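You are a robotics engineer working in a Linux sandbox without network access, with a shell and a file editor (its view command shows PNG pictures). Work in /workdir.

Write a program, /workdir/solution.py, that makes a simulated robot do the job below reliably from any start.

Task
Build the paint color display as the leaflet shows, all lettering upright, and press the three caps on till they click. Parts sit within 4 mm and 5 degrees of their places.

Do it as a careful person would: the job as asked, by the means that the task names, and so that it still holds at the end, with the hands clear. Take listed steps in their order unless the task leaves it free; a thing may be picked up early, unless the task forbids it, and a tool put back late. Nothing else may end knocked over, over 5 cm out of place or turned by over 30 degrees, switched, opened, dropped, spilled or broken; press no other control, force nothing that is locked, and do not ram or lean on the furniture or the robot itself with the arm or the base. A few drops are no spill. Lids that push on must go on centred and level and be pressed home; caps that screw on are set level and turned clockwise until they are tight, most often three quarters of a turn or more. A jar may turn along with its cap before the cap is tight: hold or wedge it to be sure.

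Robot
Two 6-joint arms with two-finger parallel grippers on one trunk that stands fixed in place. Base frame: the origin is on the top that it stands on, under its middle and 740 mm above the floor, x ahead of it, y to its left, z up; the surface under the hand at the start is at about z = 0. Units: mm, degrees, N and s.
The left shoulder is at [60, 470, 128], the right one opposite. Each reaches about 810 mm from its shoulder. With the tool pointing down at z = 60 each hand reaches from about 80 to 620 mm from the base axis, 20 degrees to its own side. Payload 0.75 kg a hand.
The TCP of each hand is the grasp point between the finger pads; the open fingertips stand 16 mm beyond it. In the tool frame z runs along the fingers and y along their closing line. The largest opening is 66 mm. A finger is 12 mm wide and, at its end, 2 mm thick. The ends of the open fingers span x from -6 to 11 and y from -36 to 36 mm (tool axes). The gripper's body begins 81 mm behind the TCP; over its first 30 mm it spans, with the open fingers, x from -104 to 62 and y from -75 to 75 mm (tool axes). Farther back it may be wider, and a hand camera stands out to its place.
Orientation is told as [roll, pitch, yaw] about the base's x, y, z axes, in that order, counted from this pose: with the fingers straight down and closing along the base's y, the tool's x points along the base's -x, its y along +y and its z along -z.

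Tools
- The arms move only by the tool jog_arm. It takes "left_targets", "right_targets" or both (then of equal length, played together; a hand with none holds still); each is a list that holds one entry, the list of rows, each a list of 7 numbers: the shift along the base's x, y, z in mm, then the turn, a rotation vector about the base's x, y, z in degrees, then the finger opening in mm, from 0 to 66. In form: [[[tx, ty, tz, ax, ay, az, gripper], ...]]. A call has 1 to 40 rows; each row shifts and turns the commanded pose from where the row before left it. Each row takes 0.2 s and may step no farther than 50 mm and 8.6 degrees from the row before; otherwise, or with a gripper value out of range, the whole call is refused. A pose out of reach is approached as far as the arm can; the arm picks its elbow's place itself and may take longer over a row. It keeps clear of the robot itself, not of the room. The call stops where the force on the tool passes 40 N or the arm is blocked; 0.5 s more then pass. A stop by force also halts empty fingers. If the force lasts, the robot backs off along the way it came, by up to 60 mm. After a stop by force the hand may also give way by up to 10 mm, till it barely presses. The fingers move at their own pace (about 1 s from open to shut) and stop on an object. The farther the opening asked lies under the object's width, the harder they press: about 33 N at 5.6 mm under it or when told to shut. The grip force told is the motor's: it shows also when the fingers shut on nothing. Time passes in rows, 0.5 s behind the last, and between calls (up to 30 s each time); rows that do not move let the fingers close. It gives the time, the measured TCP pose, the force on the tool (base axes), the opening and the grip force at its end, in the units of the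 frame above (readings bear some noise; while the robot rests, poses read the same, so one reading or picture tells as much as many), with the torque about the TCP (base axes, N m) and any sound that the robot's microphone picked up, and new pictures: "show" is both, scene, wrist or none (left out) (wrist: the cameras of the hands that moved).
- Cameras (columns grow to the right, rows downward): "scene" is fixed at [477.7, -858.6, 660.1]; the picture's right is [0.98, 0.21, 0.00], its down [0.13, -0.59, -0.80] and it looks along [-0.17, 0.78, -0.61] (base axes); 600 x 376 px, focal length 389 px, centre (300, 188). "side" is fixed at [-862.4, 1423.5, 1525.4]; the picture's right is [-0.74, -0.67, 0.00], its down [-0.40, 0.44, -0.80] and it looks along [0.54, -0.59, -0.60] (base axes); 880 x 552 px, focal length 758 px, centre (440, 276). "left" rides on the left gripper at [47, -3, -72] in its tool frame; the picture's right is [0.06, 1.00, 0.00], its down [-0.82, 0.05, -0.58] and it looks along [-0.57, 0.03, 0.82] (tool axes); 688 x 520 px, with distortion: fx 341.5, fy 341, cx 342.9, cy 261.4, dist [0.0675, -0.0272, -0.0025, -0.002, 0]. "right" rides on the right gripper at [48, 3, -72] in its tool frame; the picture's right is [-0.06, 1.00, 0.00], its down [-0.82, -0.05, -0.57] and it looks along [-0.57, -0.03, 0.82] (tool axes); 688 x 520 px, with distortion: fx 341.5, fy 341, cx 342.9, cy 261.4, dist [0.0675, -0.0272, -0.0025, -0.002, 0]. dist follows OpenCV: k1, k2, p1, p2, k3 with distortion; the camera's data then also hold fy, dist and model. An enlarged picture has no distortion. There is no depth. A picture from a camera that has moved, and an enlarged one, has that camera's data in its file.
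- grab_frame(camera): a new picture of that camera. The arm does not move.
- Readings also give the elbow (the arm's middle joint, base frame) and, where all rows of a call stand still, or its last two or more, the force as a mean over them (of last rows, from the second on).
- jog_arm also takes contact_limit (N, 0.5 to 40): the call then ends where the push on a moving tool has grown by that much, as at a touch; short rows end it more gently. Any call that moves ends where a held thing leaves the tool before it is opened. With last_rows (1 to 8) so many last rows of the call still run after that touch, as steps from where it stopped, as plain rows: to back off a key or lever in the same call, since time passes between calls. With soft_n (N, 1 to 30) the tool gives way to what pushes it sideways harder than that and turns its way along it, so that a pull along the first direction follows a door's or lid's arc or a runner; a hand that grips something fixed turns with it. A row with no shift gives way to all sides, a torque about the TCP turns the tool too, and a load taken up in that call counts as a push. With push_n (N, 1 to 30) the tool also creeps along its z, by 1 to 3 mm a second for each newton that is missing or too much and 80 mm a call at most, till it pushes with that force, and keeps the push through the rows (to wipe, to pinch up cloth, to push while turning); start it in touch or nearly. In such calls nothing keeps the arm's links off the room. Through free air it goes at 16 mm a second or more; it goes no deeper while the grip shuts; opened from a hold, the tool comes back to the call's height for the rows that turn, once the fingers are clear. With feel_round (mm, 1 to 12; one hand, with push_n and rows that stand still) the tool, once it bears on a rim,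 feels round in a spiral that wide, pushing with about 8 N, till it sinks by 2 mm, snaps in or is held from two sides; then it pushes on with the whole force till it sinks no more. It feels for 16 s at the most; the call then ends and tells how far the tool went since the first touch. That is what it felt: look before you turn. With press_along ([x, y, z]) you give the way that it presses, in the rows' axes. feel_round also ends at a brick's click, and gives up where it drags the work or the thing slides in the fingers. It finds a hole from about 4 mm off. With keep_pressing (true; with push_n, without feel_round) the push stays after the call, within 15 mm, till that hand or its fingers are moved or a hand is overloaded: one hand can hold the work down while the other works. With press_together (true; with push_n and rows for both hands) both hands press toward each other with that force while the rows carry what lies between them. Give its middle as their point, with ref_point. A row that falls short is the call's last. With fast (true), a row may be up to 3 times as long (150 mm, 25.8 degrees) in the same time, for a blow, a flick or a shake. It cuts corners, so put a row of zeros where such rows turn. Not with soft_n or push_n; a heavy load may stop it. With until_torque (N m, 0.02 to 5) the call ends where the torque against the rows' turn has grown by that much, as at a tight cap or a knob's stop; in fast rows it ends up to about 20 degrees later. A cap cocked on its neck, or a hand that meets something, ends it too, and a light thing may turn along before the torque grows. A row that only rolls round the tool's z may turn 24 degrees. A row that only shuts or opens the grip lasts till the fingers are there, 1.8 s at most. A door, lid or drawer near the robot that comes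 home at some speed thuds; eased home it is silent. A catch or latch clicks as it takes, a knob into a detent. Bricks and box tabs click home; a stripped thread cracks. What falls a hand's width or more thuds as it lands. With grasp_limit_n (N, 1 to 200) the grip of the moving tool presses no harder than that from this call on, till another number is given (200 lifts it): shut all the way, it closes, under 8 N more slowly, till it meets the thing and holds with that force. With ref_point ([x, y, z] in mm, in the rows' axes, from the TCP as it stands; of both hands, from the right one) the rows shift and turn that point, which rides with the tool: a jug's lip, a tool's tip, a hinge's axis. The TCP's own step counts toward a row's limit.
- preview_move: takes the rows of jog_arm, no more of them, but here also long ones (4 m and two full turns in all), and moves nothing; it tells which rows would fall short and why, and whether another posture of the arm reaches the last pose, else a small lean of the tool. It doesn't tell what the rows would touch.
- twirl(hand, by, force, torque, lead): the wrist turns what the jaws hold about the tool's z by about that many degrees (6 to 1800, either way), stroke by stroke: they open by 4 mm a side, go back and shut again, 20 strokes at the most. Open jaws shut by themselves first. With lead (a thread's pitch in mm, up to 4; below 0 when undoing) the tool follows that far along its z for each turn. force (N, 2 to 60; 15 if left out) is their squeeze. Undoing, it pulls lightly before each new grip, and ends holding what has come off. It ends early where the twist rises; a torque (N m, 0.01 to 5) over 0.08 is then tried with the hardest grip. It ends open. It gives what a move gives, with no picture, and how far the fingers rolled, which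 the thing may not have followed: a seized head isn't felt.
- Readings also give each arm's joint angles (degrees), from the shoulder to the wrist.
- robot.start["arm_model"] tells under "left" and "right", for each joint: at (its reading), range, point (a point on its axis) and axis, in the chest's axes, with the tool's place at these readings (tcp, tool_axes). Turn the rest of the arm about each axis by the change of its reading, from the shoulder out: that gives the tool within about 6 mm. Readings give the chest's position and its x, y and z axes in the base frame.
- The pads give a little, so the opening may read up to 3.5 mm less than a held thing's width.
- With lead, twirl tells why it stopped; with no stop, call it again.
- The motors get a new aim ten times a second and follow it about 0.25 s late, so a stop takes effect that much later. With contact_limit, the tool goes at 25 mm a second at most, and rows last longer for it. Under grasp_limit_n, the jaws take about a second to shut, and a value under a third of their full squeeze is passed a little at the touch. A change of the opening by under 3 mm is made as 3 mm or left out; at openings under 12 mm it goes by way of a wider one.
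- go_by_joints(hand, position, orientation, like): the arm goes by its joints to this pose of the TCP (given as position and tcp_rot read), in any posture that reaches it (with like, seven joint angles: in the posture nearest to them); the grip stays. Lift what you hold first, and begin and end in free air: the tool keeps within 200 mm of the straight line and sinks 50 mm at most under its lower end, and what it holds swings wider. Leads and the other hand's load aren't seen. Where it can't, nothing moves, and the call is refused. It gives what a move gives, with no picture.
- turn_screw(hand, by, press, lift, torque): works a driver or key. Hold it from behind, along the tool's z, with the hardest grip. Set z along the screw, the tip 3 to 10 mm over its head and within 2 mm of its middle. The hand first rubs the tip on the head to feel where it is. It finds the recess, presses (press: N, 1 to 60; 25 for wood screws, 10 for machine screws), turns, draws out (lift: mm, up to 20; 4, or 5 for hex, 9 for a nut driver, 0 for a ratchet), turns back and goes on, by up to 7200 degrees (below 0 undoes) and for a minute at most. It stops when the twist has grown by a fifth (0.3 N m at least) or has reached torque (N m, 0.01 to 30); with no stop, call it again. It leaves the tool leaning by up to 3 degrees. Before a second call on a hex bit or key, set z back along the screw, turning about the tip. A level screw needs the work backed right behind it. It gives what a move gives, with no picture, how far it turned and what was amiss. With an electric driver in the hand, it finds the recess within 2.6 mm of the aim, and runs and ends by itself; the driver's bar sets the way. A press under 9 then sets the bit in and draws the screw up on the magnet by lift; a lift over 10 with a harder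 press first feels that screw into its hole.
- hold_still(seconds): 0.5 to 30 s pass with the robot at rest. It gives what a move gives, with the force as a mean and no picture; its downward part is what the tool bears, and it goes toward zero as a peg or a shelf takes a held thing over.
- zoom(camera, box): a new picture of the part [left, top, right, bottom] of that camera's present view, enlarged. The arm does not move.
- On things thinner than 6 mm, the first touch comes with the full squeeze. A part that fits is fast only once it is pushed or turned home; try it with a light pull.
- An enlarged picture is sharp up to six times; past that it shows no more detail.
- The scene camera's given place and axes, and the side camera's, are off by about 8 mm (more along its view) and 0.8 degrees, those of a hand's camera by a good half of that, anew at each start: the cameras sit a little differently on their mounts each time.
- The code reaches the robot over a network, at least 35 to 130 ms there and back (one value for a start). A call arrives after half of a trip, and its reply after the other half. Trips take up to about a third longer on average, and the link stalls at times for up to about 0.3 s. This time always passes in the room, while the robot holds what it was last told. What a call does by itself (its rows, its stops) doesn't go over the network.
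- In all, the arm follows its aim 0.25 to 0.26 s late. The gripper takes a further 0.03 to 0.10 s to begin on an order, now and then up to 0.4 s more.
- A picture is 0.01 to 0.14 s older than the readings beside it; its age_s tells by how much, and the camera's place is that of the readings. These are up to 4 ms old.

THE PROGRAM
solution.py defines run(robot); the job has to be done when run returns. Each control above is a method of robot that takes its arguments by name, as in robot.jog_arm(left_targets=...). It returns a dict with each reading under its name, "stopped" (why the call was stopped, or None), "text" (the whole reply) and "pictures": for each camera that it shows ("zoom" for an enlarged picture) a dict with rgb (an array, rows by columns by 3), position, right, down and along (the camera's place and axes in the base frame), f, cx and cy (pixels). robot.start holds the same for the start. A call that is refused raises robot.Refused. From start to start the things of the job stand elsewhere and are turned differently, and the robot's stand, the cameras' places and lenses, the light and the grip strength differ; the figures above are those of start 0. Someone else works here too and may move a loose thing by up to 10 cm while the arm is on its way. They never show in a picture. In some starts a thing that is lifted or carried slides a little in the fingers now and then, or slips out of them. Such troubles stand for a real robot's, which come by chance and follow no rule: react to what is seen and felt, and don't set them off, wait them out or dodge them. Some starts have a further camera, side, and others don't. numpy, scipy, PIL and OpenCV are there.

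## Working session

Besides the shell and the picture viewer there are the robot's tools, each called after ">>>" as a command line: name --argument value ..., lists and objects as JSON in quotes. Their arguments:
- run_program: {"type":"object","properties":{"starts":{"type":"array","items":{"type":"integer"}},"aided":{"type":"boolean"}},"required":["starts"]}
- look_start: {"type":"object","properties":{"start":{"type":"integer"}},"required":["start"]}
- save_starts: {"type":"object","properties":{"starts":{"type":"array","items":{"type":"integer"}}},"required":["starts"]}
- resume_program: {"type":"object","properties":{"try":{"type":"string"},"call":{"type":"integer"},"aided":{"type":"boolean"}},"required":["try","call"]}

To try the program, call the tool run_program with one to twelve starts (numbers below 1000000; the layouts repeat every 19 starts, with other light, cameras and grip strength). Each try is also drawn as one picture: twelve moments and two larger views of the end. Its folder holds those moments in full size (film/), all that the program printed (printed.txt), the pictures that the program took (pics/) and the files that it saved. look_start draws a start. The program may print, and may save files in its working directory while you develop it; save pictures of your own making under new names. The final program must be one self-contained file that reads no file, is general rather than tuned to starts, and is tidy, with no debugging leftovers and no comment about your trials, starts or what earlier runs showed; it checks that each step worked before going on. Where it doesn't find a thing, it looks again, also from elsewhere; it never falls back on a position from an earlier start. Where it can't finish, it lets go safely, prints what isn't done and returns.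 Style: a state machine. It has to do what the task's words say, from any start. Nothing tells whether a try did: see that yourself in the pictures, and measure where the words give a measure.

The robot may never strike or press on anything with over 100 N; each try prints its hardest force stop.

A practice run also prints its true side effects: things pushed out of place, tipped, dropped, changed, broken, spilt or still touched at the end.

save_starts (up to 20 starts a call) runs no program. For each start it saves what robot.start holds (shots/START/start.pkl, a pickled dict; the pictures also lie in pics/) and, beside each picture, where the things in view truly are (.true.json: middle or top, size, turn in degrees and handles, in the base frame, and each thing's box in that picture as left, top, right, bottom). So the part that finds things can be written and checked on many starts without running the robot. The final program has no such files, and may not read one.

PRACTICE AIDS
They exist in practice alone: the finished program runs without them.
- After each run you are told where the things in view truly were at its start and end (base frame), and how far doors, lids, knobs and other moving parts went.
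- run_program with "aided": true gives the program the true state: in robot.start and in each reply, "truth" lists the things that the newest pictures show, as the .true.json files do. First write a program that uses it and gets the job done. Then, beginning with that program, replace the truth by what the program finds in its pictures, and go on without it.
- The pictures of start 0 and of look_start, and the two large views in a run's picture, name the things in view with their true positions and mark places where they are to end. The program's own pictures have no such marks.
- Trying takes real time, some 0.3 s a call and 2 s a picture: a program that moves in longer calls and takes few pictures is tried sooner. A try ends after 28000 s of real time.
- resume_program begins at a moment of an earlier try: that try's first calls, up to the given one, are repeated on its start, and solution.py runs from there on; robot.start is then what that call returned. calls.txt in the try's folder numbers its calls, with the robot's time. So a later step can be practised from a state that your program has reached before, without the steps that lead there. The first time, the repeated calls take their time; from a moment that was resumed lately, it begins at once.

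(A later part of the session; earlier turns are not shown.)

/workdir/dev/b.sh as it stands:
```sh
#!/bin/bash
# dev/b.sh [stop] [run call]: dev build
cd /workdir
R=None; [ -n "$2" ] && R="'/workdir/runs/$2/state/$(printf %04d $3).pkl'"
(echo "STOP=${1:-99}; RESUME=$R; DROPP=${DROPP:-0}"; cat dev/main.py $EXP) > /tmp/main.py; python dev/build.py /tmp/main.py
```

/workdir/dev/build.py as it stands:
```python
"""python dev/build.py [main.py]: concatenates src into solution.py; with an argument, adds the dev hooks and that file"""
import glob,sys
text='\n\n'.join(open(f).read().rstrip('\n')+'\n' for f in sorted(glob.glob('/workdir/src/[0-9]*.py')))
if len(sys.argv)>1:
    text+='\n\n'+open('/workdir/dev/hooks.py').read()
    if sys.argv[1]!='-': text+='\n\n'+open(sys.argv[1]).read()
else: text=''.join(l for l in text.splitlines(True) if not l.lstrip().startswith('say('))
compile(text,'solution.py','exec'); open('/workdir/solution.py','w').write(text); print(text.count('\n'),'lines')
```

```bash
cd /workdir; cat src/85_handling.py src/87_fitting.py
```

```text
# ---------------------------------------------------------------------------- handling the parts

class Worker(Scout):
    """Picks, passes and sets down parts; raises a Setback where that does not work."""

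    def examine(self, hand, thing):
        """Measures a loose or held part with a hand's camera; says whether it was made out."""
        belief, eyes = self.belief, self.eyes
        if thing.parent in HANDS:
            seen = eyes.review(eyes.wide(hand), thing)
        else:
            scan, unseen = eyes.study(hand)
            seen = thing not in unseen and eyes.review(scan, thing)
        if thing.tumbled:
            belief.loosen(thing, spread(2.5, 4))
        elif thing.kind in LETTERED and thing.parent is None:
            belief.loosen(thing, in_own_axes(spread([4, 4, 0.7], [1.5, 1.5, 2.5]), thing.local))
        scan = eyes.close(hand, apply(belief.where(thing), thing.shape.skin[0]), 15)
        seen = scan and eyes.track(scan, thing) or seen
        if seen and thing.parent is None:
            eyes.settle(thing)
        if seen and scan and thing.kind in LETTERED:
            eyes.read_upright(scan, thing)
        return seen and thing not in eyes.unread

    def _stand_off(self, hand, thing, tool):
        """Goes to where the hand's camera sees a part from behind the pose for taking it."""
        belief, space = self.belief, Space(self.belief, hand, other_arm=thing.parent in HANDS)
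        points = apply(inv(tool) @ belief.where(thing), thing.shape.skin[0])
        backs = [tool @ shift([share * np.clip(points[:, 0].max() - 32, 0, 95), 0, -BACK]) for share in (1, 0.5, 0)]
        back = next((T for T in backs if space.cost(T, 38.0) < 3), backs[-1])
        self.make_room(hand, [tool, back])
        q = belief.joints_for(hand, back)
        self.go_with(hand, back, next((wide for wide in (OPEN, 50.0) if q is not None and space.clearance(q, wide) > 10), 38.0))

    def _locate(self, hand, thing):
        """Looks at a part from other sides, and gives it up for lost if it does not show."""
        used = [self.belief.where(self.belief.camera[hand])[:3, 3]]
        for _ in range(2):
            if self.watch_thing(hand, thing, used) and self.examine(hand, thing):
                return
        holder = thing.parent
        if holder not in (None, self.plinth, *HANDS) and holder in self.eyes.study(hand)[1]:
            for lost in self.belief.things:
                lost.known &= holder not in (lost, lost.parent)
        elif holder not in HANDS:
            self.belief.lose(thing)
        raise Setback(f"the {thing.name} is not where it was")

    def take(self, thing, hold):
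        """Grips a part that rests somewhere or is in the other hand, unless it has moved too far."""
        belief, arms, hand, grip = self.belief, self.arms, hold.hand, hold.grip
        planned, giver, opening = belief.where(thing) @ grip.tool @ hold.skew, thing.parent, grip.width + hold.spare

        def moved():
            far, turned = apart(planned, belief.where(thing) @ grip.tool @ hold.skew)
            return far > 14 or turned > 12 * DEG

        if giver in HANDS:
            belief.loosen(thing, in_own_axes(spread([1.5, 0.1, 1.5], [0.2, 2.5, 0.2]), thing.local))
        self._stand_off(hand, thing, planned)
        if not self.examine(hand, thing):
            self._locate(hand, thing)
            if not moved():
                self._stand_off(hand, thing, planned)
                self.examine(hand, thing)
        if moved():
            return
        tool, pad = belief.where(thing) @ grip.tool @ hold.skew, PAD[None, :3, 3]
        arms.set_grip(hand, opening)
        corners = [belief.tool(hand), tool @ shift(Z * -55), tool @ shift(Z * -24), shift(Z * 4) @ tool]
        legs = [arms.line(hand, *corners[k:k + 2], pace) for k, pace in enumerate((14, 9, 5))]
        if hold.spare < SPARE or not np.allclose(hold.skew, np.eye(4)):
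            arms.follow(hand, legs[0] + legs[1])
            arms.align(hand, corners[2], pad, 0.8)
            arms.slide(hand, corners[3], 3)
        else:
            arms.follow(hand, sum(legs, []))
        if apart(belief.tool(hand), corners[3])[0] > 7:
            raise Setback(f"the {hand} hand met something on its way to the {thing.name}")
        arms.align(hand, tool, pad, 1.2, tries=3)
        arms.swing(hand, pad, (tool @ PAD)[2, 3])
        miss = untwist(inv(belief.tool(hand) @ inv(hold.skew)) @ belief.where(thing) @ grip.tool)
        width = arms.set_grip(hand, 0.0)
        if not grip.width - 4.5 < width < grip.width + 2:
            arms.set_grip(hand, opening)
            raise Setback(f"the fingers missed the {thing.name}")
        local = twist(miss * [1, 0, 1, 0, 1, 0]) @ inv(grip.tool)    # the fingers centre and square it
        belief.put(thing, hand, local, in_own_axes(spread([1.0, 0.15, 1.0], [0.4, 2.0, 0.4]), local))
        thing.width = width
        if giver in HANDS:
            arms.set_grip(giver, belief.opening[giver] + SPARE)
            arms.slide(giver, belief.tool(giver) @ shift(Z * -50), 8, free=False)
        else:
            self.lift(hand, 38.0)

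    def note_losses(self):
        """Gives up for lost what has slipped out of the fingers."""
        for thing in self.parts:
            if thing.parent in HANDS and self.belief.opening[thing.parent] < thing.width - 3:
                print(f"the {thing.name} has slipped out")
                self.belief.lose(thing)

    def back_off(self):
        """Gets both hands free of whatever they are touching or close to."""
        for hand in HANDS:
            if self.held(hand):
                self.lift(hand)
            elif Space(self.belief, hand).clearance(self.belief.joints[hand], self.belief.opening[hand]) < 8:
                self.withdraw(hand)

    def set_down(self, thing, spot):
        belief, arms, hand = self.belief, self.arms, thing.parent
        tool, pad = spot @ inv(thing.local), PAD[None, :3, 3]
        self.make_room(hand, [tool])
        self.go(hand, shift(Z * 35) @ tool)
        arms.slide(hand, shift(Z * 5) @ tool, 6)
        arms.align(hand, tool, pad, 3.0, tries=2)
        arms.swing(hand, pad, (tool @ PAD)[2, 3] - 3)
        arms.relax(hand)
        rested = shift((belief.where(thing) - spot)[:3, 3] * [1, 1, 0]) @ spot
        arms.set_grip(hand, belief.opening[hand] + SPARE)
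        belief.put(thing, None, rested, in_own_axes(spread([2.5, 2.5, 0.3], [0.2, 0.2, 2.5]), rested))
        self.withdraw(hand)

    def touch(self, thing, spot, steps):
        """Sets the shut fingertips on a spot on top of a part, with room for some steps; gives the hand."""
        arms, tip = self.arms, FINGERTIP[None, :3, 3]
        hand, tool = Planner(self.belief, self.plinth, thing).touching(spot, steps)
        self.make_room(hand, [tool])
        self.go_with(hand, shift(Z * 25) @ tool, 0.0)
        arms.slide(hand, shift(Z * 9) @ tool, 5)
        arms.align(hand, tool, tip, 0.8, 8)
        arms.swing(hand, tip, spot[2] - 2)
        return hand

    def drag(self, thing):
        """Draws a part out of a corner, with the fingertips on its top."""
        before = self.belief.where(thing)
        self._locate("left" if before[1, 3] > 0 else "right", thing)
        T, step = self.belief.where(thing), Planner(self.belief, self.plinth, thing).way_clear()
        if apart(before, T)[0] > 12:
            return
        top = T[:3, 3] + Z * (thing.shape.size / 2 / (abs(T[2, :3]) + 1e-9)).min()
        hand = self.touch(thing, top, [step / 2, step])
        self.belief.lose(thing)
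        thing.local = shift(step) @ T
        self.arms.push(hand, 3, step)
        self.withdraw(hand)

    def track_display(self, scan):
        """Tracks plinth, posts and rail; says whether any of them was seen."""
        frame = [self.plinth] + [seat.thing for seat in self.seats if seat.thing and seat.kind in ("post", "rail")]
        return any([self.eyes.track(scan, thing) for thing in frame])

    def unsettle(self, shove, lean):
        """Allows for the plinth having been shoved by some mm and the posts tipped by some degrees."""
        self.belief.loosen(self.plinth, spread([shove, shove, 0], [0, 0, 0.4 * shove]))
        foot = adjoint(shift(Z * POST_FOOT))
        for seat in self.seats:
            if seat.thing and seat.kind == "post":
                self.belief.loosen(seat.thing, foot @ spread(0, lean) @ foot.T)

    def find_display(self):
        """Measures the display anew, after something may have struck it."""
        self.unsettle(6.0, 1.2)
        points = apply(self.belief.where(self.plinth), [(x, 0, z) for x in (-135, 135) for z in (-17, 170)])
        for camera in [*self.fixed_cameras, *HANDS]:
            scan = self.eyes.close(camera, points, 30)
            if scan:
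                self.track_display(scan)
# ---------------------------------------------------------------------------- fitting a part into its seat

class Fitting:
    """The steps that take a held part into its seat and make sure that it is home."""

    def __init__(self, worker, thing, seat):
        self.worker, self.belief, self.arms, self.eyes = worker, worker.belief, worker.arms, worker.eyes
        self.thing, self.seat, self.plinth, self.hand = thing, seat, worker.plinth, thing.parent
        planner = Planner(self.belief, self.plinth, thing)
        _, self.spin, self.release = planner.placing(seat, self.hand, planner.picks()[0].grip)
        self.arms.heard, self.left = "", False

    @property
    def clicked(self):
        return "snap" in self.arms.heard

    @property
    def _tips(self):
        """The part's tips in the tool's frame."""
        return apply(self.thing.local, self.seat.tips)

    @property
    def _mouths(self):
        """Where the tips meet their guides."""
        return apply(shift(Z * self.seat.entry) @ self.seat.pose(self.belief, self.plinth) @ self.spin, self.seat.tips)

    @property
    def _gaps(self):
        return apply(self.belief.tool(self.hand), self._tips) - self._mouths

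    @property
    def _depth(self):
        return -self._gaps[:, 2].mean()

    def _tool_at(self, height):
        """The tool's pose with the part upright at a height above its seat."""
        return shift(Z * height) @ self.seat.pose(self.belief, self.plinth) @ self.spin @ inv(self.thing.local)

    def _raised(self, above):
        """The tool's pose from which a swing brings the tips down to the mouths from that far above."""
        q = self.belief.joints_for(self.hand, self._tool_at(self.seat.entry))
        if q is None:
            raise Setback(f"the place for the {self.seat.name} is out of reach")
        return self.belief.tool(self.hand, self.arms.swung(self.hand, self._tips, self._mouths[0, 2] + above, q))

    def _swing(self, above):
        self.arms.swing(self.hand, self._tips, self._mouths[0, 2] + above)

    def _doubt(self):
        """The covariance of the tips against their guides, along the table's axes."""
        R, total = self.belief.where(self.thing)[:3, :3], np.zeros((3, 3))
        guides = [post.thing for post in self.seat.posts] or [self.plinth]
        for tip, guide in zip(self.seat.tips, (guides[0], guides[-1])):
            J = R @ adjoint(shift(-tip))[:3]
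            total += J @ self.belief.doubt(self.thing, guide) @ J.T / len(self.seat.tips)
        return total

    def _sight(self, camera):
        """Measures the held part and the display in enlarged views; says whether both were seen."""
        T, seen = self.belief.where(self.thing), False
        cuts = [np.vstack([apply(T, self.thing.shape.skin[0]), self._mouths])]
        if self.seat.kind == "post" and camera in HANDS:
            cuts.append(np.vstack([apply(T, self.seat.tips), self._mouths]))
        for points in cuts:
            scan = self.eyes.close(camera, points, 28)
            if scan:
                seen |= all([self.worker.track_display(scan), self.eyes.review(scan, self.thing)])
        return seen

    def _measure(self, shunned):
        """Looks from several sides till the part is well known against its guides."""
        watcher, used = OTHER[self.hand], []
        seen = int(self._sight(self.worker.fixed_cameras[0]))
        for attempt in range(4):
            sizes, ways = np.linalg.eigh(self._doubt() * np.outer([1, 1, 0.5], [1, 1, 0.5]))
            if attempt >= 2 and seen >= 2 and sizes[-1] < 0.7 ** 2:
                break
            points = np.vstack([apply(self.belief.where(self.thing), [*self.seat.tips, (0, 0, 0)]), self._mouths])
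            if self.worker.watch(watcher, points, np.outer(ways[:, -1], ways[:, -1]), used, [shunned]):
                if self._sight(watcher):
                    seen += 1
                else:
                    self.eyes.study(watcher)
        if not seen:
            raise Setback(f"the {self.seat.name} is not seen over its place")

    def hover(self):
        """Brings the part over its seat and measures it there."""
        thing, seat, gripped = self.thing, self.seat, self.thing.local
        poses = [shift(self.belief.where(self.plinth)[:3, 1] * seat.aside) @ self._raised(seat.fence + 15),
                 self._tool_at(self.release)]
        self.worker.make_room(self.hand, poses)
        self.worker.go(self.hand, poses[0])
        self.belief.loosen(thing, in_own_axes(spread([1.0, 0.05, 1.0], [0.1, 2.0, 0.1]), thing.local))
        self._measure(self.worker.reach_boxes(self.hand, poses))
        far, turned = untwist(gripped @ inv(thing.local)).reshape(2, 3)
        say('in hand', far, turned / DEG)
        if np.linalg.norm(far) > 5 or np.linalg.norm(turned) > 6 * DEG:
            raise Setback(f"the {seat.name} has slid in the fingers")
        if apart(self.belief.tool(self.hand), self._raised(seat.fence + 15))[0] > 25:
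            raise Setback(f"the place for the {seat.name} has moved")

    def enter(self):
        """Lines the part up and swings its tips into their guides."""
        arms, hand, seat = self.arms, self.hand, self.seat
        if apart(self.belief.tool(hand), self._raised(seat.fence + 12))[0] > 8:
            arms.slide(hand, self._raised(seat.fence + 13), 4)
        miss = arms.align(hand, self._tool_at(seat.entry + seat.fence / 3), self._tips, 0.7, 11 + seat.fence * 2 / 3)
        if miss < 1.8:
            if seat.fence:
                self._swing(10)
            self._sight(OTHER[hand])
            miss = arms.align(hand, self._tool_at(seat.entry), self._tips, 0.45, 10)
        say('aligned', round(miss, 2), 'h', round(-self._depth, 1), 'sd', np.sqrt(np.diag(self._doubt())))
        if miss > 1.5:
            raise Setback(f"the {seat.name} does not come into line")
        for depth in (7, 13):
            self._swing(-depth)
            self._sight(OTHER[hand])
            say('seen: depth', round(self._depth, 1), self._gaps.ravel())
            if np.linalg.norm(self._gaps[:, :2], axis=1).max() > (4.5 if seat.kind == "cap" else 2.8):
                break
            if self._depth > 4:
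                return
        raise Setback(f"the {seat.name} did not enter")

    def lower(self):
        """Takes the part down its guides and lets go."""
        belief, arms, hand, seat = self.belief, self.arms, self.hand, self.seat
        arms.slide(hand, shift(Z * ((self.release or -4) - seat.entry + self._depth)) @ belief.tool(hand), 3, free=False)
        say('down: height', round(seat.entry - self._depth, 1), 'release', self.release)
        if seat.kind == "cap":
            self._snap(hand)
        elif not self.release and self._depth < seat.entry - 2.5:
            arms.push(hand, 8)
        if self._depth < 5:
            raise Setback(f"the {seat.name} does not go down")
        arms.relax(hand)
        arms.set_grip(hand, belief.opening[hand] + 1.5 + seat.play)
        self.leave()
        self.worker.withdraw(hand)

    def leave(self):
        """Takes it that the part has left the fingers for its seat."""
        T = inv(self.belief.where(self.plinth)) @ self.seat.pose(self.belief, self.plinth) @ self.spin
        self.belief.put(self.thing, self.plinth, T, spread([0.5, 0.5, 0.5], [0.7, 0.7, 1.0]))
        self.worker.unsettle(1.0, 0.3)
        self.left = True

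    def _snap(self, hand):
        """Presses down, harder each time, till a cap is heard to click."""
        for force in (10, 16, 22, 28):
            if not self.clicked:
                self.arms.push(hand, force)

    def _home(self):
        """The seat's pose in the plinth's frame, turned the way that the part is."""
        T = inv(self.belief.where(self.plinth)) @ self.seat.pose(self.belief, self.plinth)
        return min((T @ spin for spin in self.seat.turns()), key=lambda home: apart(home, self.thing.local)[1])

    def offset(self):
        """The shift and turn of the part from its seat."""
        return untwist(inv(self._home()) @ self.thing.local)

    def behold(self):
        """Looks for the part in its guides, at any height; says whether it is there."""
        belief, thing, used, coloured = self.belief, self.thing, [], 0
        for attempt, hand in enumerate([OTHER[self.hand]] * 3 + [self.hand]):
            if attempt and not self.worker.watch_thing(hand, thing, used):
                continue
            scan = self.eyes.close(hand, apply(belief.where(thing), thing.shape.skin[0]), 35)
            if scan and (self.worker.track_display(scan) or attempt):
                places = [shift(Z * height) @ self._home() for height in np.arange(0, self.seat.entry + 5, 5)]
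                if self.eyes.find_among(scan, thing, places):
                    return True
                filled, shown = scan.fill(thing, belief.where(self.plinth) @ places[0])
                coloured += filled > 0.85 and shown > 0.5
        return coloured >= 2

    def press(self):
        """Presses the part home with the shut fingertips, on its higher end."""
        belief, arms, offset, size = self.belief, self.arms, self.offset(), self.thing.shape.size
        along = -np.sign(offset[4]) * min(size[0] / 2 - 22, 60) * (abs(offset[4]) > DEG and self.seat.kind != "cap")
        self.hand = self.worker.touch(self.thing, apply(belief.where(self.thing), [along, 0, size[2] / 2]), [-8 * Z])
        if self.seat.kind == "cap":
            self._snap(self.hand)
        else:
            arms.slide(self.hand, shift(Z * -10) @ belief.tool(self.hand), 2, free=False)
        self.worker.unsettle(1.0, 0.3)
        self.worker.withdraw(self.hand)
```

```bash
cd /workdir; dev/b.sh; grep -n "DROPP=" solution.py | head -2; cat /tmp/exp.py
```

```text
2698 lines
2643:STOP=99; RESUME=None; DROPP=0
def experiment(job):
    w=job.worker; b=job.belief; job.survey()
    def tr(thing):
        job.robot.grab_frame(camera='scene'); p=b.where(thing)[:3,3]; key={'sign':'sign','cap':'cap'}.get(thing.kind,thing.name)
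        t=min([t for t in DEV['truth'] if key in t['name']],key=lambda t:np.linalg.norm(t['centre']-p),default=None); return t and (t['centre'],t['yaw'],t.get('tilt'))
    for thing in [t for t in w.parts if t.known and t.kind in LETTERED and abs(t.local[2,2])<.5]*3:
        try:
            say('BEFORE',thing.name,np.round(b.where(thing)[:3,3]),tr(thing)); w.drag(thing); say('AIM',np.round(b.where(thing)[:3,3])); w.search_round(thing); say('AFTER',thing.known,np.round(b.where(thing)[:3,3]),tr(thing))
        except Setback as e: print(e); w.back_off()
    w.park()
```

```bash
cd /workdir; cat src/60_motion.py; sed -n '/def _obstacles/,$p' src/75_planning.py
```

```text
# ---------------------------------------------------------------------------- moving the arms

class Arms:
    """Moves the arms along paths of joint readings.

    Friction holds each joint short of its aim, so the aim leads by an amount that depends on
    the way the joint turns.  The amounts are trimmed as the arm is seen to move, for long moves
    and for fine ones apart.
    """

    def __init__(self, robot, belief):
        self.robot, self.belief = robot, belief
        self.reading = robot.start
        self.aim = dict(belief.joints)
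        self.anchored = dict.fromkeys(HANDS, False)
        self.way = {hand: np.zeros(6, int) for hand in HANDS}
        self.trim = {hand: np.zeros((2, 6)) for hand in HANDS}
        self.fine = {hand: np.array([[0, -0.17, -0.35, 0, 0, 0], [0, 0.05, -0.15, 0, 0, 0]]) * DEG for hand in HANDS}
        self.grip = dict.fromkeys(HANDS, OPEN)
        self.heard = ""

    def _take(self, reply):
        self.reading = reply
        self.heard += str(reply.get("heard") or "")
        for hand in HANDS:
            self.belief.take_joints(hand, read_joints(reply, hand))
            self.belief.opening[hand] = reply[hand + "_gripper_width"]

    @staticmethod
    def _leads(q):
        """How far the aim has to lie beyond each joint for it to turn down (row 0) or up (row 1)."""
        reach = UPPER_ARM * np.sin(q[1] + BEND) + FOREARM * np.sin(q[1] + q[2])
        return np.array([[-0.13, -0.0056 * (reach - 70), -0.55, -0.13, -0.16, -0.2],
                         [0.15, -0.002 * (reach - 300), -0.03, 0.18, 0.14, 0.2]]) * DEG

    def _lead(self, hand, q, way):
        return (self._leads(q) + self.trim[hand])[way, np.arange(6)]

    def _play(self, hand, aims, **options):
        """Sends aims as rows; raises a Setback if the robot does not go through with them."""
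        rows, T = [], forward(hand, self.aim[hand])
        for aim in aims:
            before, T = T, forward(hand, aim)
            step, spin = T[:3, 3] - before[:3, 3], unrot(T[:3, :3] @ before[:3, :3].T) / DEG
            parts = int(max(np.linalg.norm(step) / 49, np.linalg.norm(spin) / 8.5)) + 1
            rows += [[*(step / parts).tolist(), *(spin / parts).tolist(), float(self.grip[hand])]] * parts
        for first in range(0, len(rows), 40):
            self._take(self.robot.jog_arm(**{hand + "_targets": [rows[first:first + 40]]}, **options))
            trouble = self.reading["stopped"] or next((key for key in self.reading if "out of reach" in key), None)
            if trouble:
                self.aim[hand], self.anchored[hand] = self.belief.joints[hand], False
                raise Setback(f"the {hand} arm stopped: {trouble}")
        self.aim[hand] = aims[-1]

    def anchor(self, hand):
        """Makes the robot's commanded pose known, by giving it outright.  For free air."""
        if self.anchored[hand]:
            return
        aim = self.belief.joints[hand] + self._lead(hand, self.belief.joints[hand], np.ones(6, int)) / 2
        T = forward(hand, aim)
        R = T[:3, :3] @ DOWN
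        angles = np.degrees([np.arctan2(R[2, 1], R[2, 2]), -np.arcsin(R[2, 0]), np.arctan2(R[1, 0], R[0, 0])])
        try:
            self._take(self.robot.go_by_joints(hand=hand, position=T[:3, 3].tolist(), orientation=angles.tolist(),
                                               like=list(self.reading[hand + "_joint angles"])))
        except self.robot.Refused:
            return
        self.aim[hand], self.anchored[hand] = aim, True

    def _aims(self, hand, path, here):
        """The aims for a path; a joint that turns round first gets time to take up its slack."""
        aims, way = [], self.way[hand]
        for q in path:
            turned = np.where(abs(q - here) > 1e-4, q > here, way).astype(int)
            if not aims and (turned != way).any():
                aims += [here + 0.85 * self._lead(hand, here, turned) + 0.15 * self._lead(hand, here, way)] * 2
            way, here = turned, q
            aims.append(q + self._lead(hand, q, way))
        self.way[hand] = way
        return aims + aims[-1:] * 2

    def follow(self, hand, path, free=True):
        """Goes through joint readings, one for each row.  In free air the leads are trimmed."""
        start = self.belief.joints[hand]
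        self._play(hand, self._aims(hand, path, start))
        if free and self.anchored[hand]:
            late = path[-1] - path[len(path) * 3 // 4 - 1] if len(path) > 1 else path[-1] - start
            clear = (abs(late) > 0.25 * DEG) & ((late > 0) == self.way[hand])
            short = np.clip(path[-1] - self.belief.joints[hand], -0.5 * DEG, 0.5 * DEG)
            self.trim[hand][self.way[hand], np.arange(6)] += 0.25 * short * clear

    def sweep(self, hand, corners, pace):
        """Goes straight in the joints from corner to corner, by at most `pace` mm a row."""
        path, here = [], self.belief.joints[hand]
        for corner in corners:
            shares = np.linspace(0, 1, 9)
            poses = [forward(hand, here + s * (corner - here)) for s in shares]
            far, turned = np.max([apart(a, b) for a, b in zip(poses, poses[1:])], 0) * 8
            count = int(1.3 * max(far / pace, turned / (8 * DEG))) + 2
            t = np.arange(1, count + 1) / count
            path += [here + s * (corner - here) for s in t - 0.3 * np.sin(2 * np.pi * t) / (2 * np.pi)] + [corner]
            here = corner
        self.follow(hand, path[:-1])

    def line(self, hand, start, goal, pace):
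        """The joint readings along a straight line of the tool."""
        step, spin = goal[:3, 3] - start[:3, 3], unrot(start[:3, :3].T @ goal[:3, :3])
        count = int(max(np.linalg.norm(step) / pace, np.linalg.norm(spin) / (0.4 * pace * DEG))) + 1
        path = [self.belief.joints_for(hand, pose(start[:3, :3] @ rot(spin * s), start[:3, 3] + step * s))
                for s in np.arange(1, count + 1) / count]
        if min(joint_room(q) for q in path) < -4 * DEG:
            raise Setback(f"the {hand} arm cannot reach that far")
        return path

    def slide(self, hand, goal, pace=8.0, free=True):
        self.follow(hand, self.line(hand, self.belief.tool(hand), goal, pace), free)

    def _nudge(self, hand, change):
        """Turns some joints a little; the aims of the others go to where friction holds them."""
        here = self.belief.joints[hand]
        way = self.way[hand] = np.where(change == 0, self.way[hand], change > 0).astype(int)
        leads = self._leads(here) + self.fine[hand]
        aim = here + np.where(change == 0, leads.mean(0), change + leads[way, np.arange(6)])
        self._play(hand, [(aim + self.aim[hand]) / 2, aim, aim])

    def relax(self, hand):
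        self._nudge(hand, np.zeros(6))

    def swung(self, hand, points, height, q=None):
        """Joint readings with the shoulder turned till the tool's points are at a height."""
        q = (self.belief.joints[hand] if q is None else q).copy()
        for _ in range(3):
            _, _, tool, axes, pivots = self.belief.true_links(hand, q)
            middle = apply(tool, points).mean(0)
            q[1] += (height - middle[2]) / np.cross(axes[1], middle - pivots[1])[2]
        return q

    def swing(self, hand, points, height):
        """Raises or lowers points of the tool by the shoulder alone, which keeps them in line."""
        self._nudge(hand, self.swung(hand, points, height) - self.belief.joints[hand])

    def align(self, hand, goal, points, within, above=None, tries=18):
        """Corrects the other joints till a swing brings the tool's points onto the goal's.

        The points stay at their height, or that far above the goal.  The joints move by jerks,
        so the wrist's, with their short levers, do most of it.  Gives the miss that is left.
        """
        wanted = apply(goal, points)
        level = apply(self.belief.tool(hand), points)[:, 2].mean() if above is None else wanted[:, 2].mean() + above
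        for attempt in range(tries + 1):
            _, _, tool, axes, pivots = self.belief.true_links(hand, self.swung(hand, points, wanted[:, 2].mean()))
            at = apply(tool, points)
            miss = np.linalg.norm((wanted - at) * [1, 1, 0.5], axis=1).max()
            tilt = unrot(goal[:3, :3] @ tool[:3, :3].T)
            if miss < within + 0.06 * max(attempt - 4, 0) and np.linalg.norm(tilt) < 1.2 * DEG or attempt == tries:
                return miss
            J = np.cross(axes[:, None], at - pivots[:, None]).reshape(6, -1).T / np.sqrt(len(points))
            change = self._fewest_joints(np.vstack([J, 25 * axes.T]),
                                         np.r_[(wanted - at).ravel() / np.sqrt(len(points)), 25 * tilt])
            change[1] = self._keep_height(hand, points, change, level)
            meant = self.belief.joints[hand] + change
            self._nudge(hand, change)
            gains = np.where((np.arange(2)[:, None] == self.way[hand]) | (change == 0), 0.2, 0.06)
            self.fine[hand] += gains * np.clip(meant - self.belief.joints[hand], -0.5 * DEG, 0.5 * DEG)

    @staticmethod
    def _fewest_joints(J, error):
        """The change of the joints that removes an error best, given that each one that moves adds its own."""
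        lever, best = np.linalg.norm(J, axis=0) * [1, 0, 1, 1, 1, 1], (np.inf, None)
        for chosen in filter(any, itertools.product((False, True), repeat=5)):
            moving, change = np.array([chosen[0], True, *chosen[1:]]), np.zeros(6)
            change[moving] = np.linalg.solve(J[:, moving].T @ J[:, moving] + 100 * np.eye(moving.sum()),
                                             J[:, moving].T @ error)
            cost = ((J @ change - error) ** 2).sum() + ((0.07 * DEG * lever[moving]) ** 2).sum()
            best = min(best, (cost, change), key=lambda entry: entry[0])
        return best[1]

    def _keep_height(self, hand, points, change, level):
        """The shoulder's turn that keeps the points near a level while the other joints change."""
        _, _, tool, axes, pivots = self.belief.true_links(hand)
        middle = apply(tool, points).mean(0)
        rise = np.cross(axes, middle - pivots)[:, 2]
        gained = middle[2] - level + rise @ change - rise[1] * change[1]
        return 0.0 if -2 < gained < 3 else -gained / rise[1]

    def push(self, hand, force, step=0 * Z):
        """Presses straight down for a few seconds, and then draws the tool along by a level step."""
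        aims, T = [self.aim[hand]] * 14, forward(hand, self.aim[hand])
        aims += [inverse(hand, shift(step * share) @ T) for share in np.linspace(0, 1, int(np.linalg.norm(step) / 4))]
        self._play(hand, aims, push_n=force, press_along=[0, 0, -1])
        self.aim[hand], self.anchored[hand] = self.belief.joints[hand], False

    def set_grip(self, hand, opening):
        """Opens or shuts the fingers and returns the opening that they come to."""
        self.grip[hand] = opening
        self._play(hand, [self.aim[hand]] * 2)
        return self.belief.opening[hand]
    def _obstacles(self):
        """All that stands on the table."""
        solids = self.spaces["left"].solids
        return Boxes(*(field[solids.centre[:, 2] > 0] for field in (solids.centre, solids.axes, solids.half)))

    def _spots(self, grip):
        """Poses at which the part, as a grip holds it, could rest on the table with room round it."""
        rng, solids, shape, spots = np.random.default_rng(0), self._obstacles(), self.thing.shape, []
        rest = (shift(Z * shape.size[2] / 2) if abs(grip.tool[2, 1]) < 0.7 else
                shift(Z * shape.size[1] / 2) @ (FLAT if grip.tool[1, 2] < 0 else inv(FLAT)))
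        for x, y, yaw in rng.uniform([70, -380, 0], [540, 380, 2 * np.pi], (900, 3)):
            T = pose(rot(Z * yaw), [x, y, 0]) @ rest
            if shape.boxes.at(T).gap(solids) > 22:
                spots.append(T)
        return spots

    @staticmethod
    def _airy_places():
        rng = np.random.default_rng(0)
        return [pose(rot(Z * rng.uniform(0, 2 * np.pi)) @ rot(rng.normal(0, [0.7, 0.5, 0])),
                     rng.uniform([150, -130, 150], [450, 130, 330])) for _ in range(500)]

    def _ranked(self, firsts, seconds, places, suits):
        """Pairs of holds with a place, in the order of their costs as far as the postures tell them."""
        tables = [np.array([[hold.cost + 0.6 * strain(inverse(hold.hand, T @ hold.grip.tool)) for T in places]
                            for hold in holds]).reshape(len(holds), len(places)) for holds in (firsts, seconds)]
        barred = np.array([[0 if suits(a, b) else np.inf for b in seconds] for a in firsts])
        costs = tables[0][:, None] + tables[1][None] + barred.reshape(len(firsts), len(seconds), 1)
        for index in np.argsort(costs, None)[:20000]:
            i, j, k = np.unravel_index(index, costs.shape)
            if costs[i, j, k] < np.inf:
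                yield costs[i, j, k], i, j, k

    def _best(self, way, firsts, seconds, places, suits, cost_of):
        best, looked = Plan(np.inf, self.thing, None, way, None, None), 0
        for bound, i, j, k in self._ranked(firsts, seconds, places, suits):
            looked += best.cost < np.inf
            if bound > best.cost or looked > 300:
                break
            cost = firsts[i].cost + seconds[j].cost + cost_of(i, j, k)
            if cost < best.cost:
                best = Plan(cost, self.thing, firsts[i], way, places[k], seconds[j])
        return best

    def by_table(self, firsts, seconds):
        """The best way to set the part down so that it can be taken with one of the second holds."""
        spots = self._spots(firsts[0].grip)
        down = functools.lru_cache(None)(lambda i, k: self._standing(Hold(*firsts[i][:3]), spots[k]))
        up = functools.lru_cache(None)(lambda j, k: self._standing(seconds[j], spots[k]))
        return self._best("table", firsts, seconds, spots, lambda a, b: True, lambda i, j, k: down(i, k) + up(j, k))

    @staticmethod
    def _share(first, second):
        """Whether two hands can hold a part at once."""
        return first.hand != second.hand and all(
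            gripper_boxes(first.grip.width + SPARE).at(first.grip.tool @ shift(Z * -a)).gap(
                gripper_boxes(second.grip.width + SPARE).at(second.grip.tool @ shift(Z * -b))) > 7
            for a, b in ((0, 0), (0, 30), (30, 0)))

    def by_air(self, firsts, seconds):
        """The best way to pass the part from hand to hand."""
        places = self._airy_places()

        @functools.lru_cache(None)
        def held(second, index, k):
            hand, grip = (seconds if second else firsts)[index][1:3]
            tool = places[k] @ grip.tool
            costs = [self.spaces[hand].cost(tool @ shift(Z * -back), OPEN) for back in (0, BACK)]
            return 0.6 * max(costs), self.belief.joints_for(hand, tool)

        def cost_of(i, j, k):
            (first, qa), (second, qb) = held(False, i, k), held(True, j, k)
            if first + second == np.inf:
                return np.inf
            arms = [self.belief.arm_boxes(hold.hand, q, hold.grip.width) for hold, q in ((firsts[i], qa), (seconds[j], qb))]
            return first + second if arms[0].gap(arms[1]) > 7 else np.inf

        return self._best("air", firsts, seconds, places, self._share, cost_of)

    def _varied(self, holds, count):
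        """The best holds of each hand, leaving out near twins."""
        chosen = []
        for hold in holds:
            same = [other for other in chosen if other.hand == hold.hand]
            if len(same) < count and not any(self._alike(hold, other) for other in same):
                chosen.append(hold)
        return chosen

    def aside(self, picks):
        """The best plan that puts the part down where it is in nobody's way."""
        if not picks:
            return Plan(np.inf, self.thing, None, "table", None, None)
        return self.by_table(self._varied(picks, 12), [Hold(0.0, hand, grip) for hand in HANDS
                                                       for grip in grips(self.thing.kind) if grip.cost in (0.0, 1.0)])

    def plan(self, seat):
        """The best plan that brings the part to its seat."""
        picks = self.picks()
        best = Plan(np.inf, self.thing, None, "seat", None, None)
        for hold in picks:
            if hold.cost < best.cost:
                cost = hold.cost + self.placing(seat, hold.hand, hold.grip)[0]
                best = min(best, best._replace(cost=cost, first=hold), key=lambda plan: plan.cost)
        if best.cost > 3.0 and picks:
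            firsts, seconds = self._varied(picks, 24), self._varied(self._placings(seat), 12)
            detours = [(self.by_air, 2.5)] + ([] if seat.kind == "post" else [(self.by_table, 1.5)])
            for search, extra in detours:
                plan = search(firsts, seconds)
                best = min(best, plan._replace(cost=plan.cost + extra), key=lambda plan: plan.cost)
        return best
```

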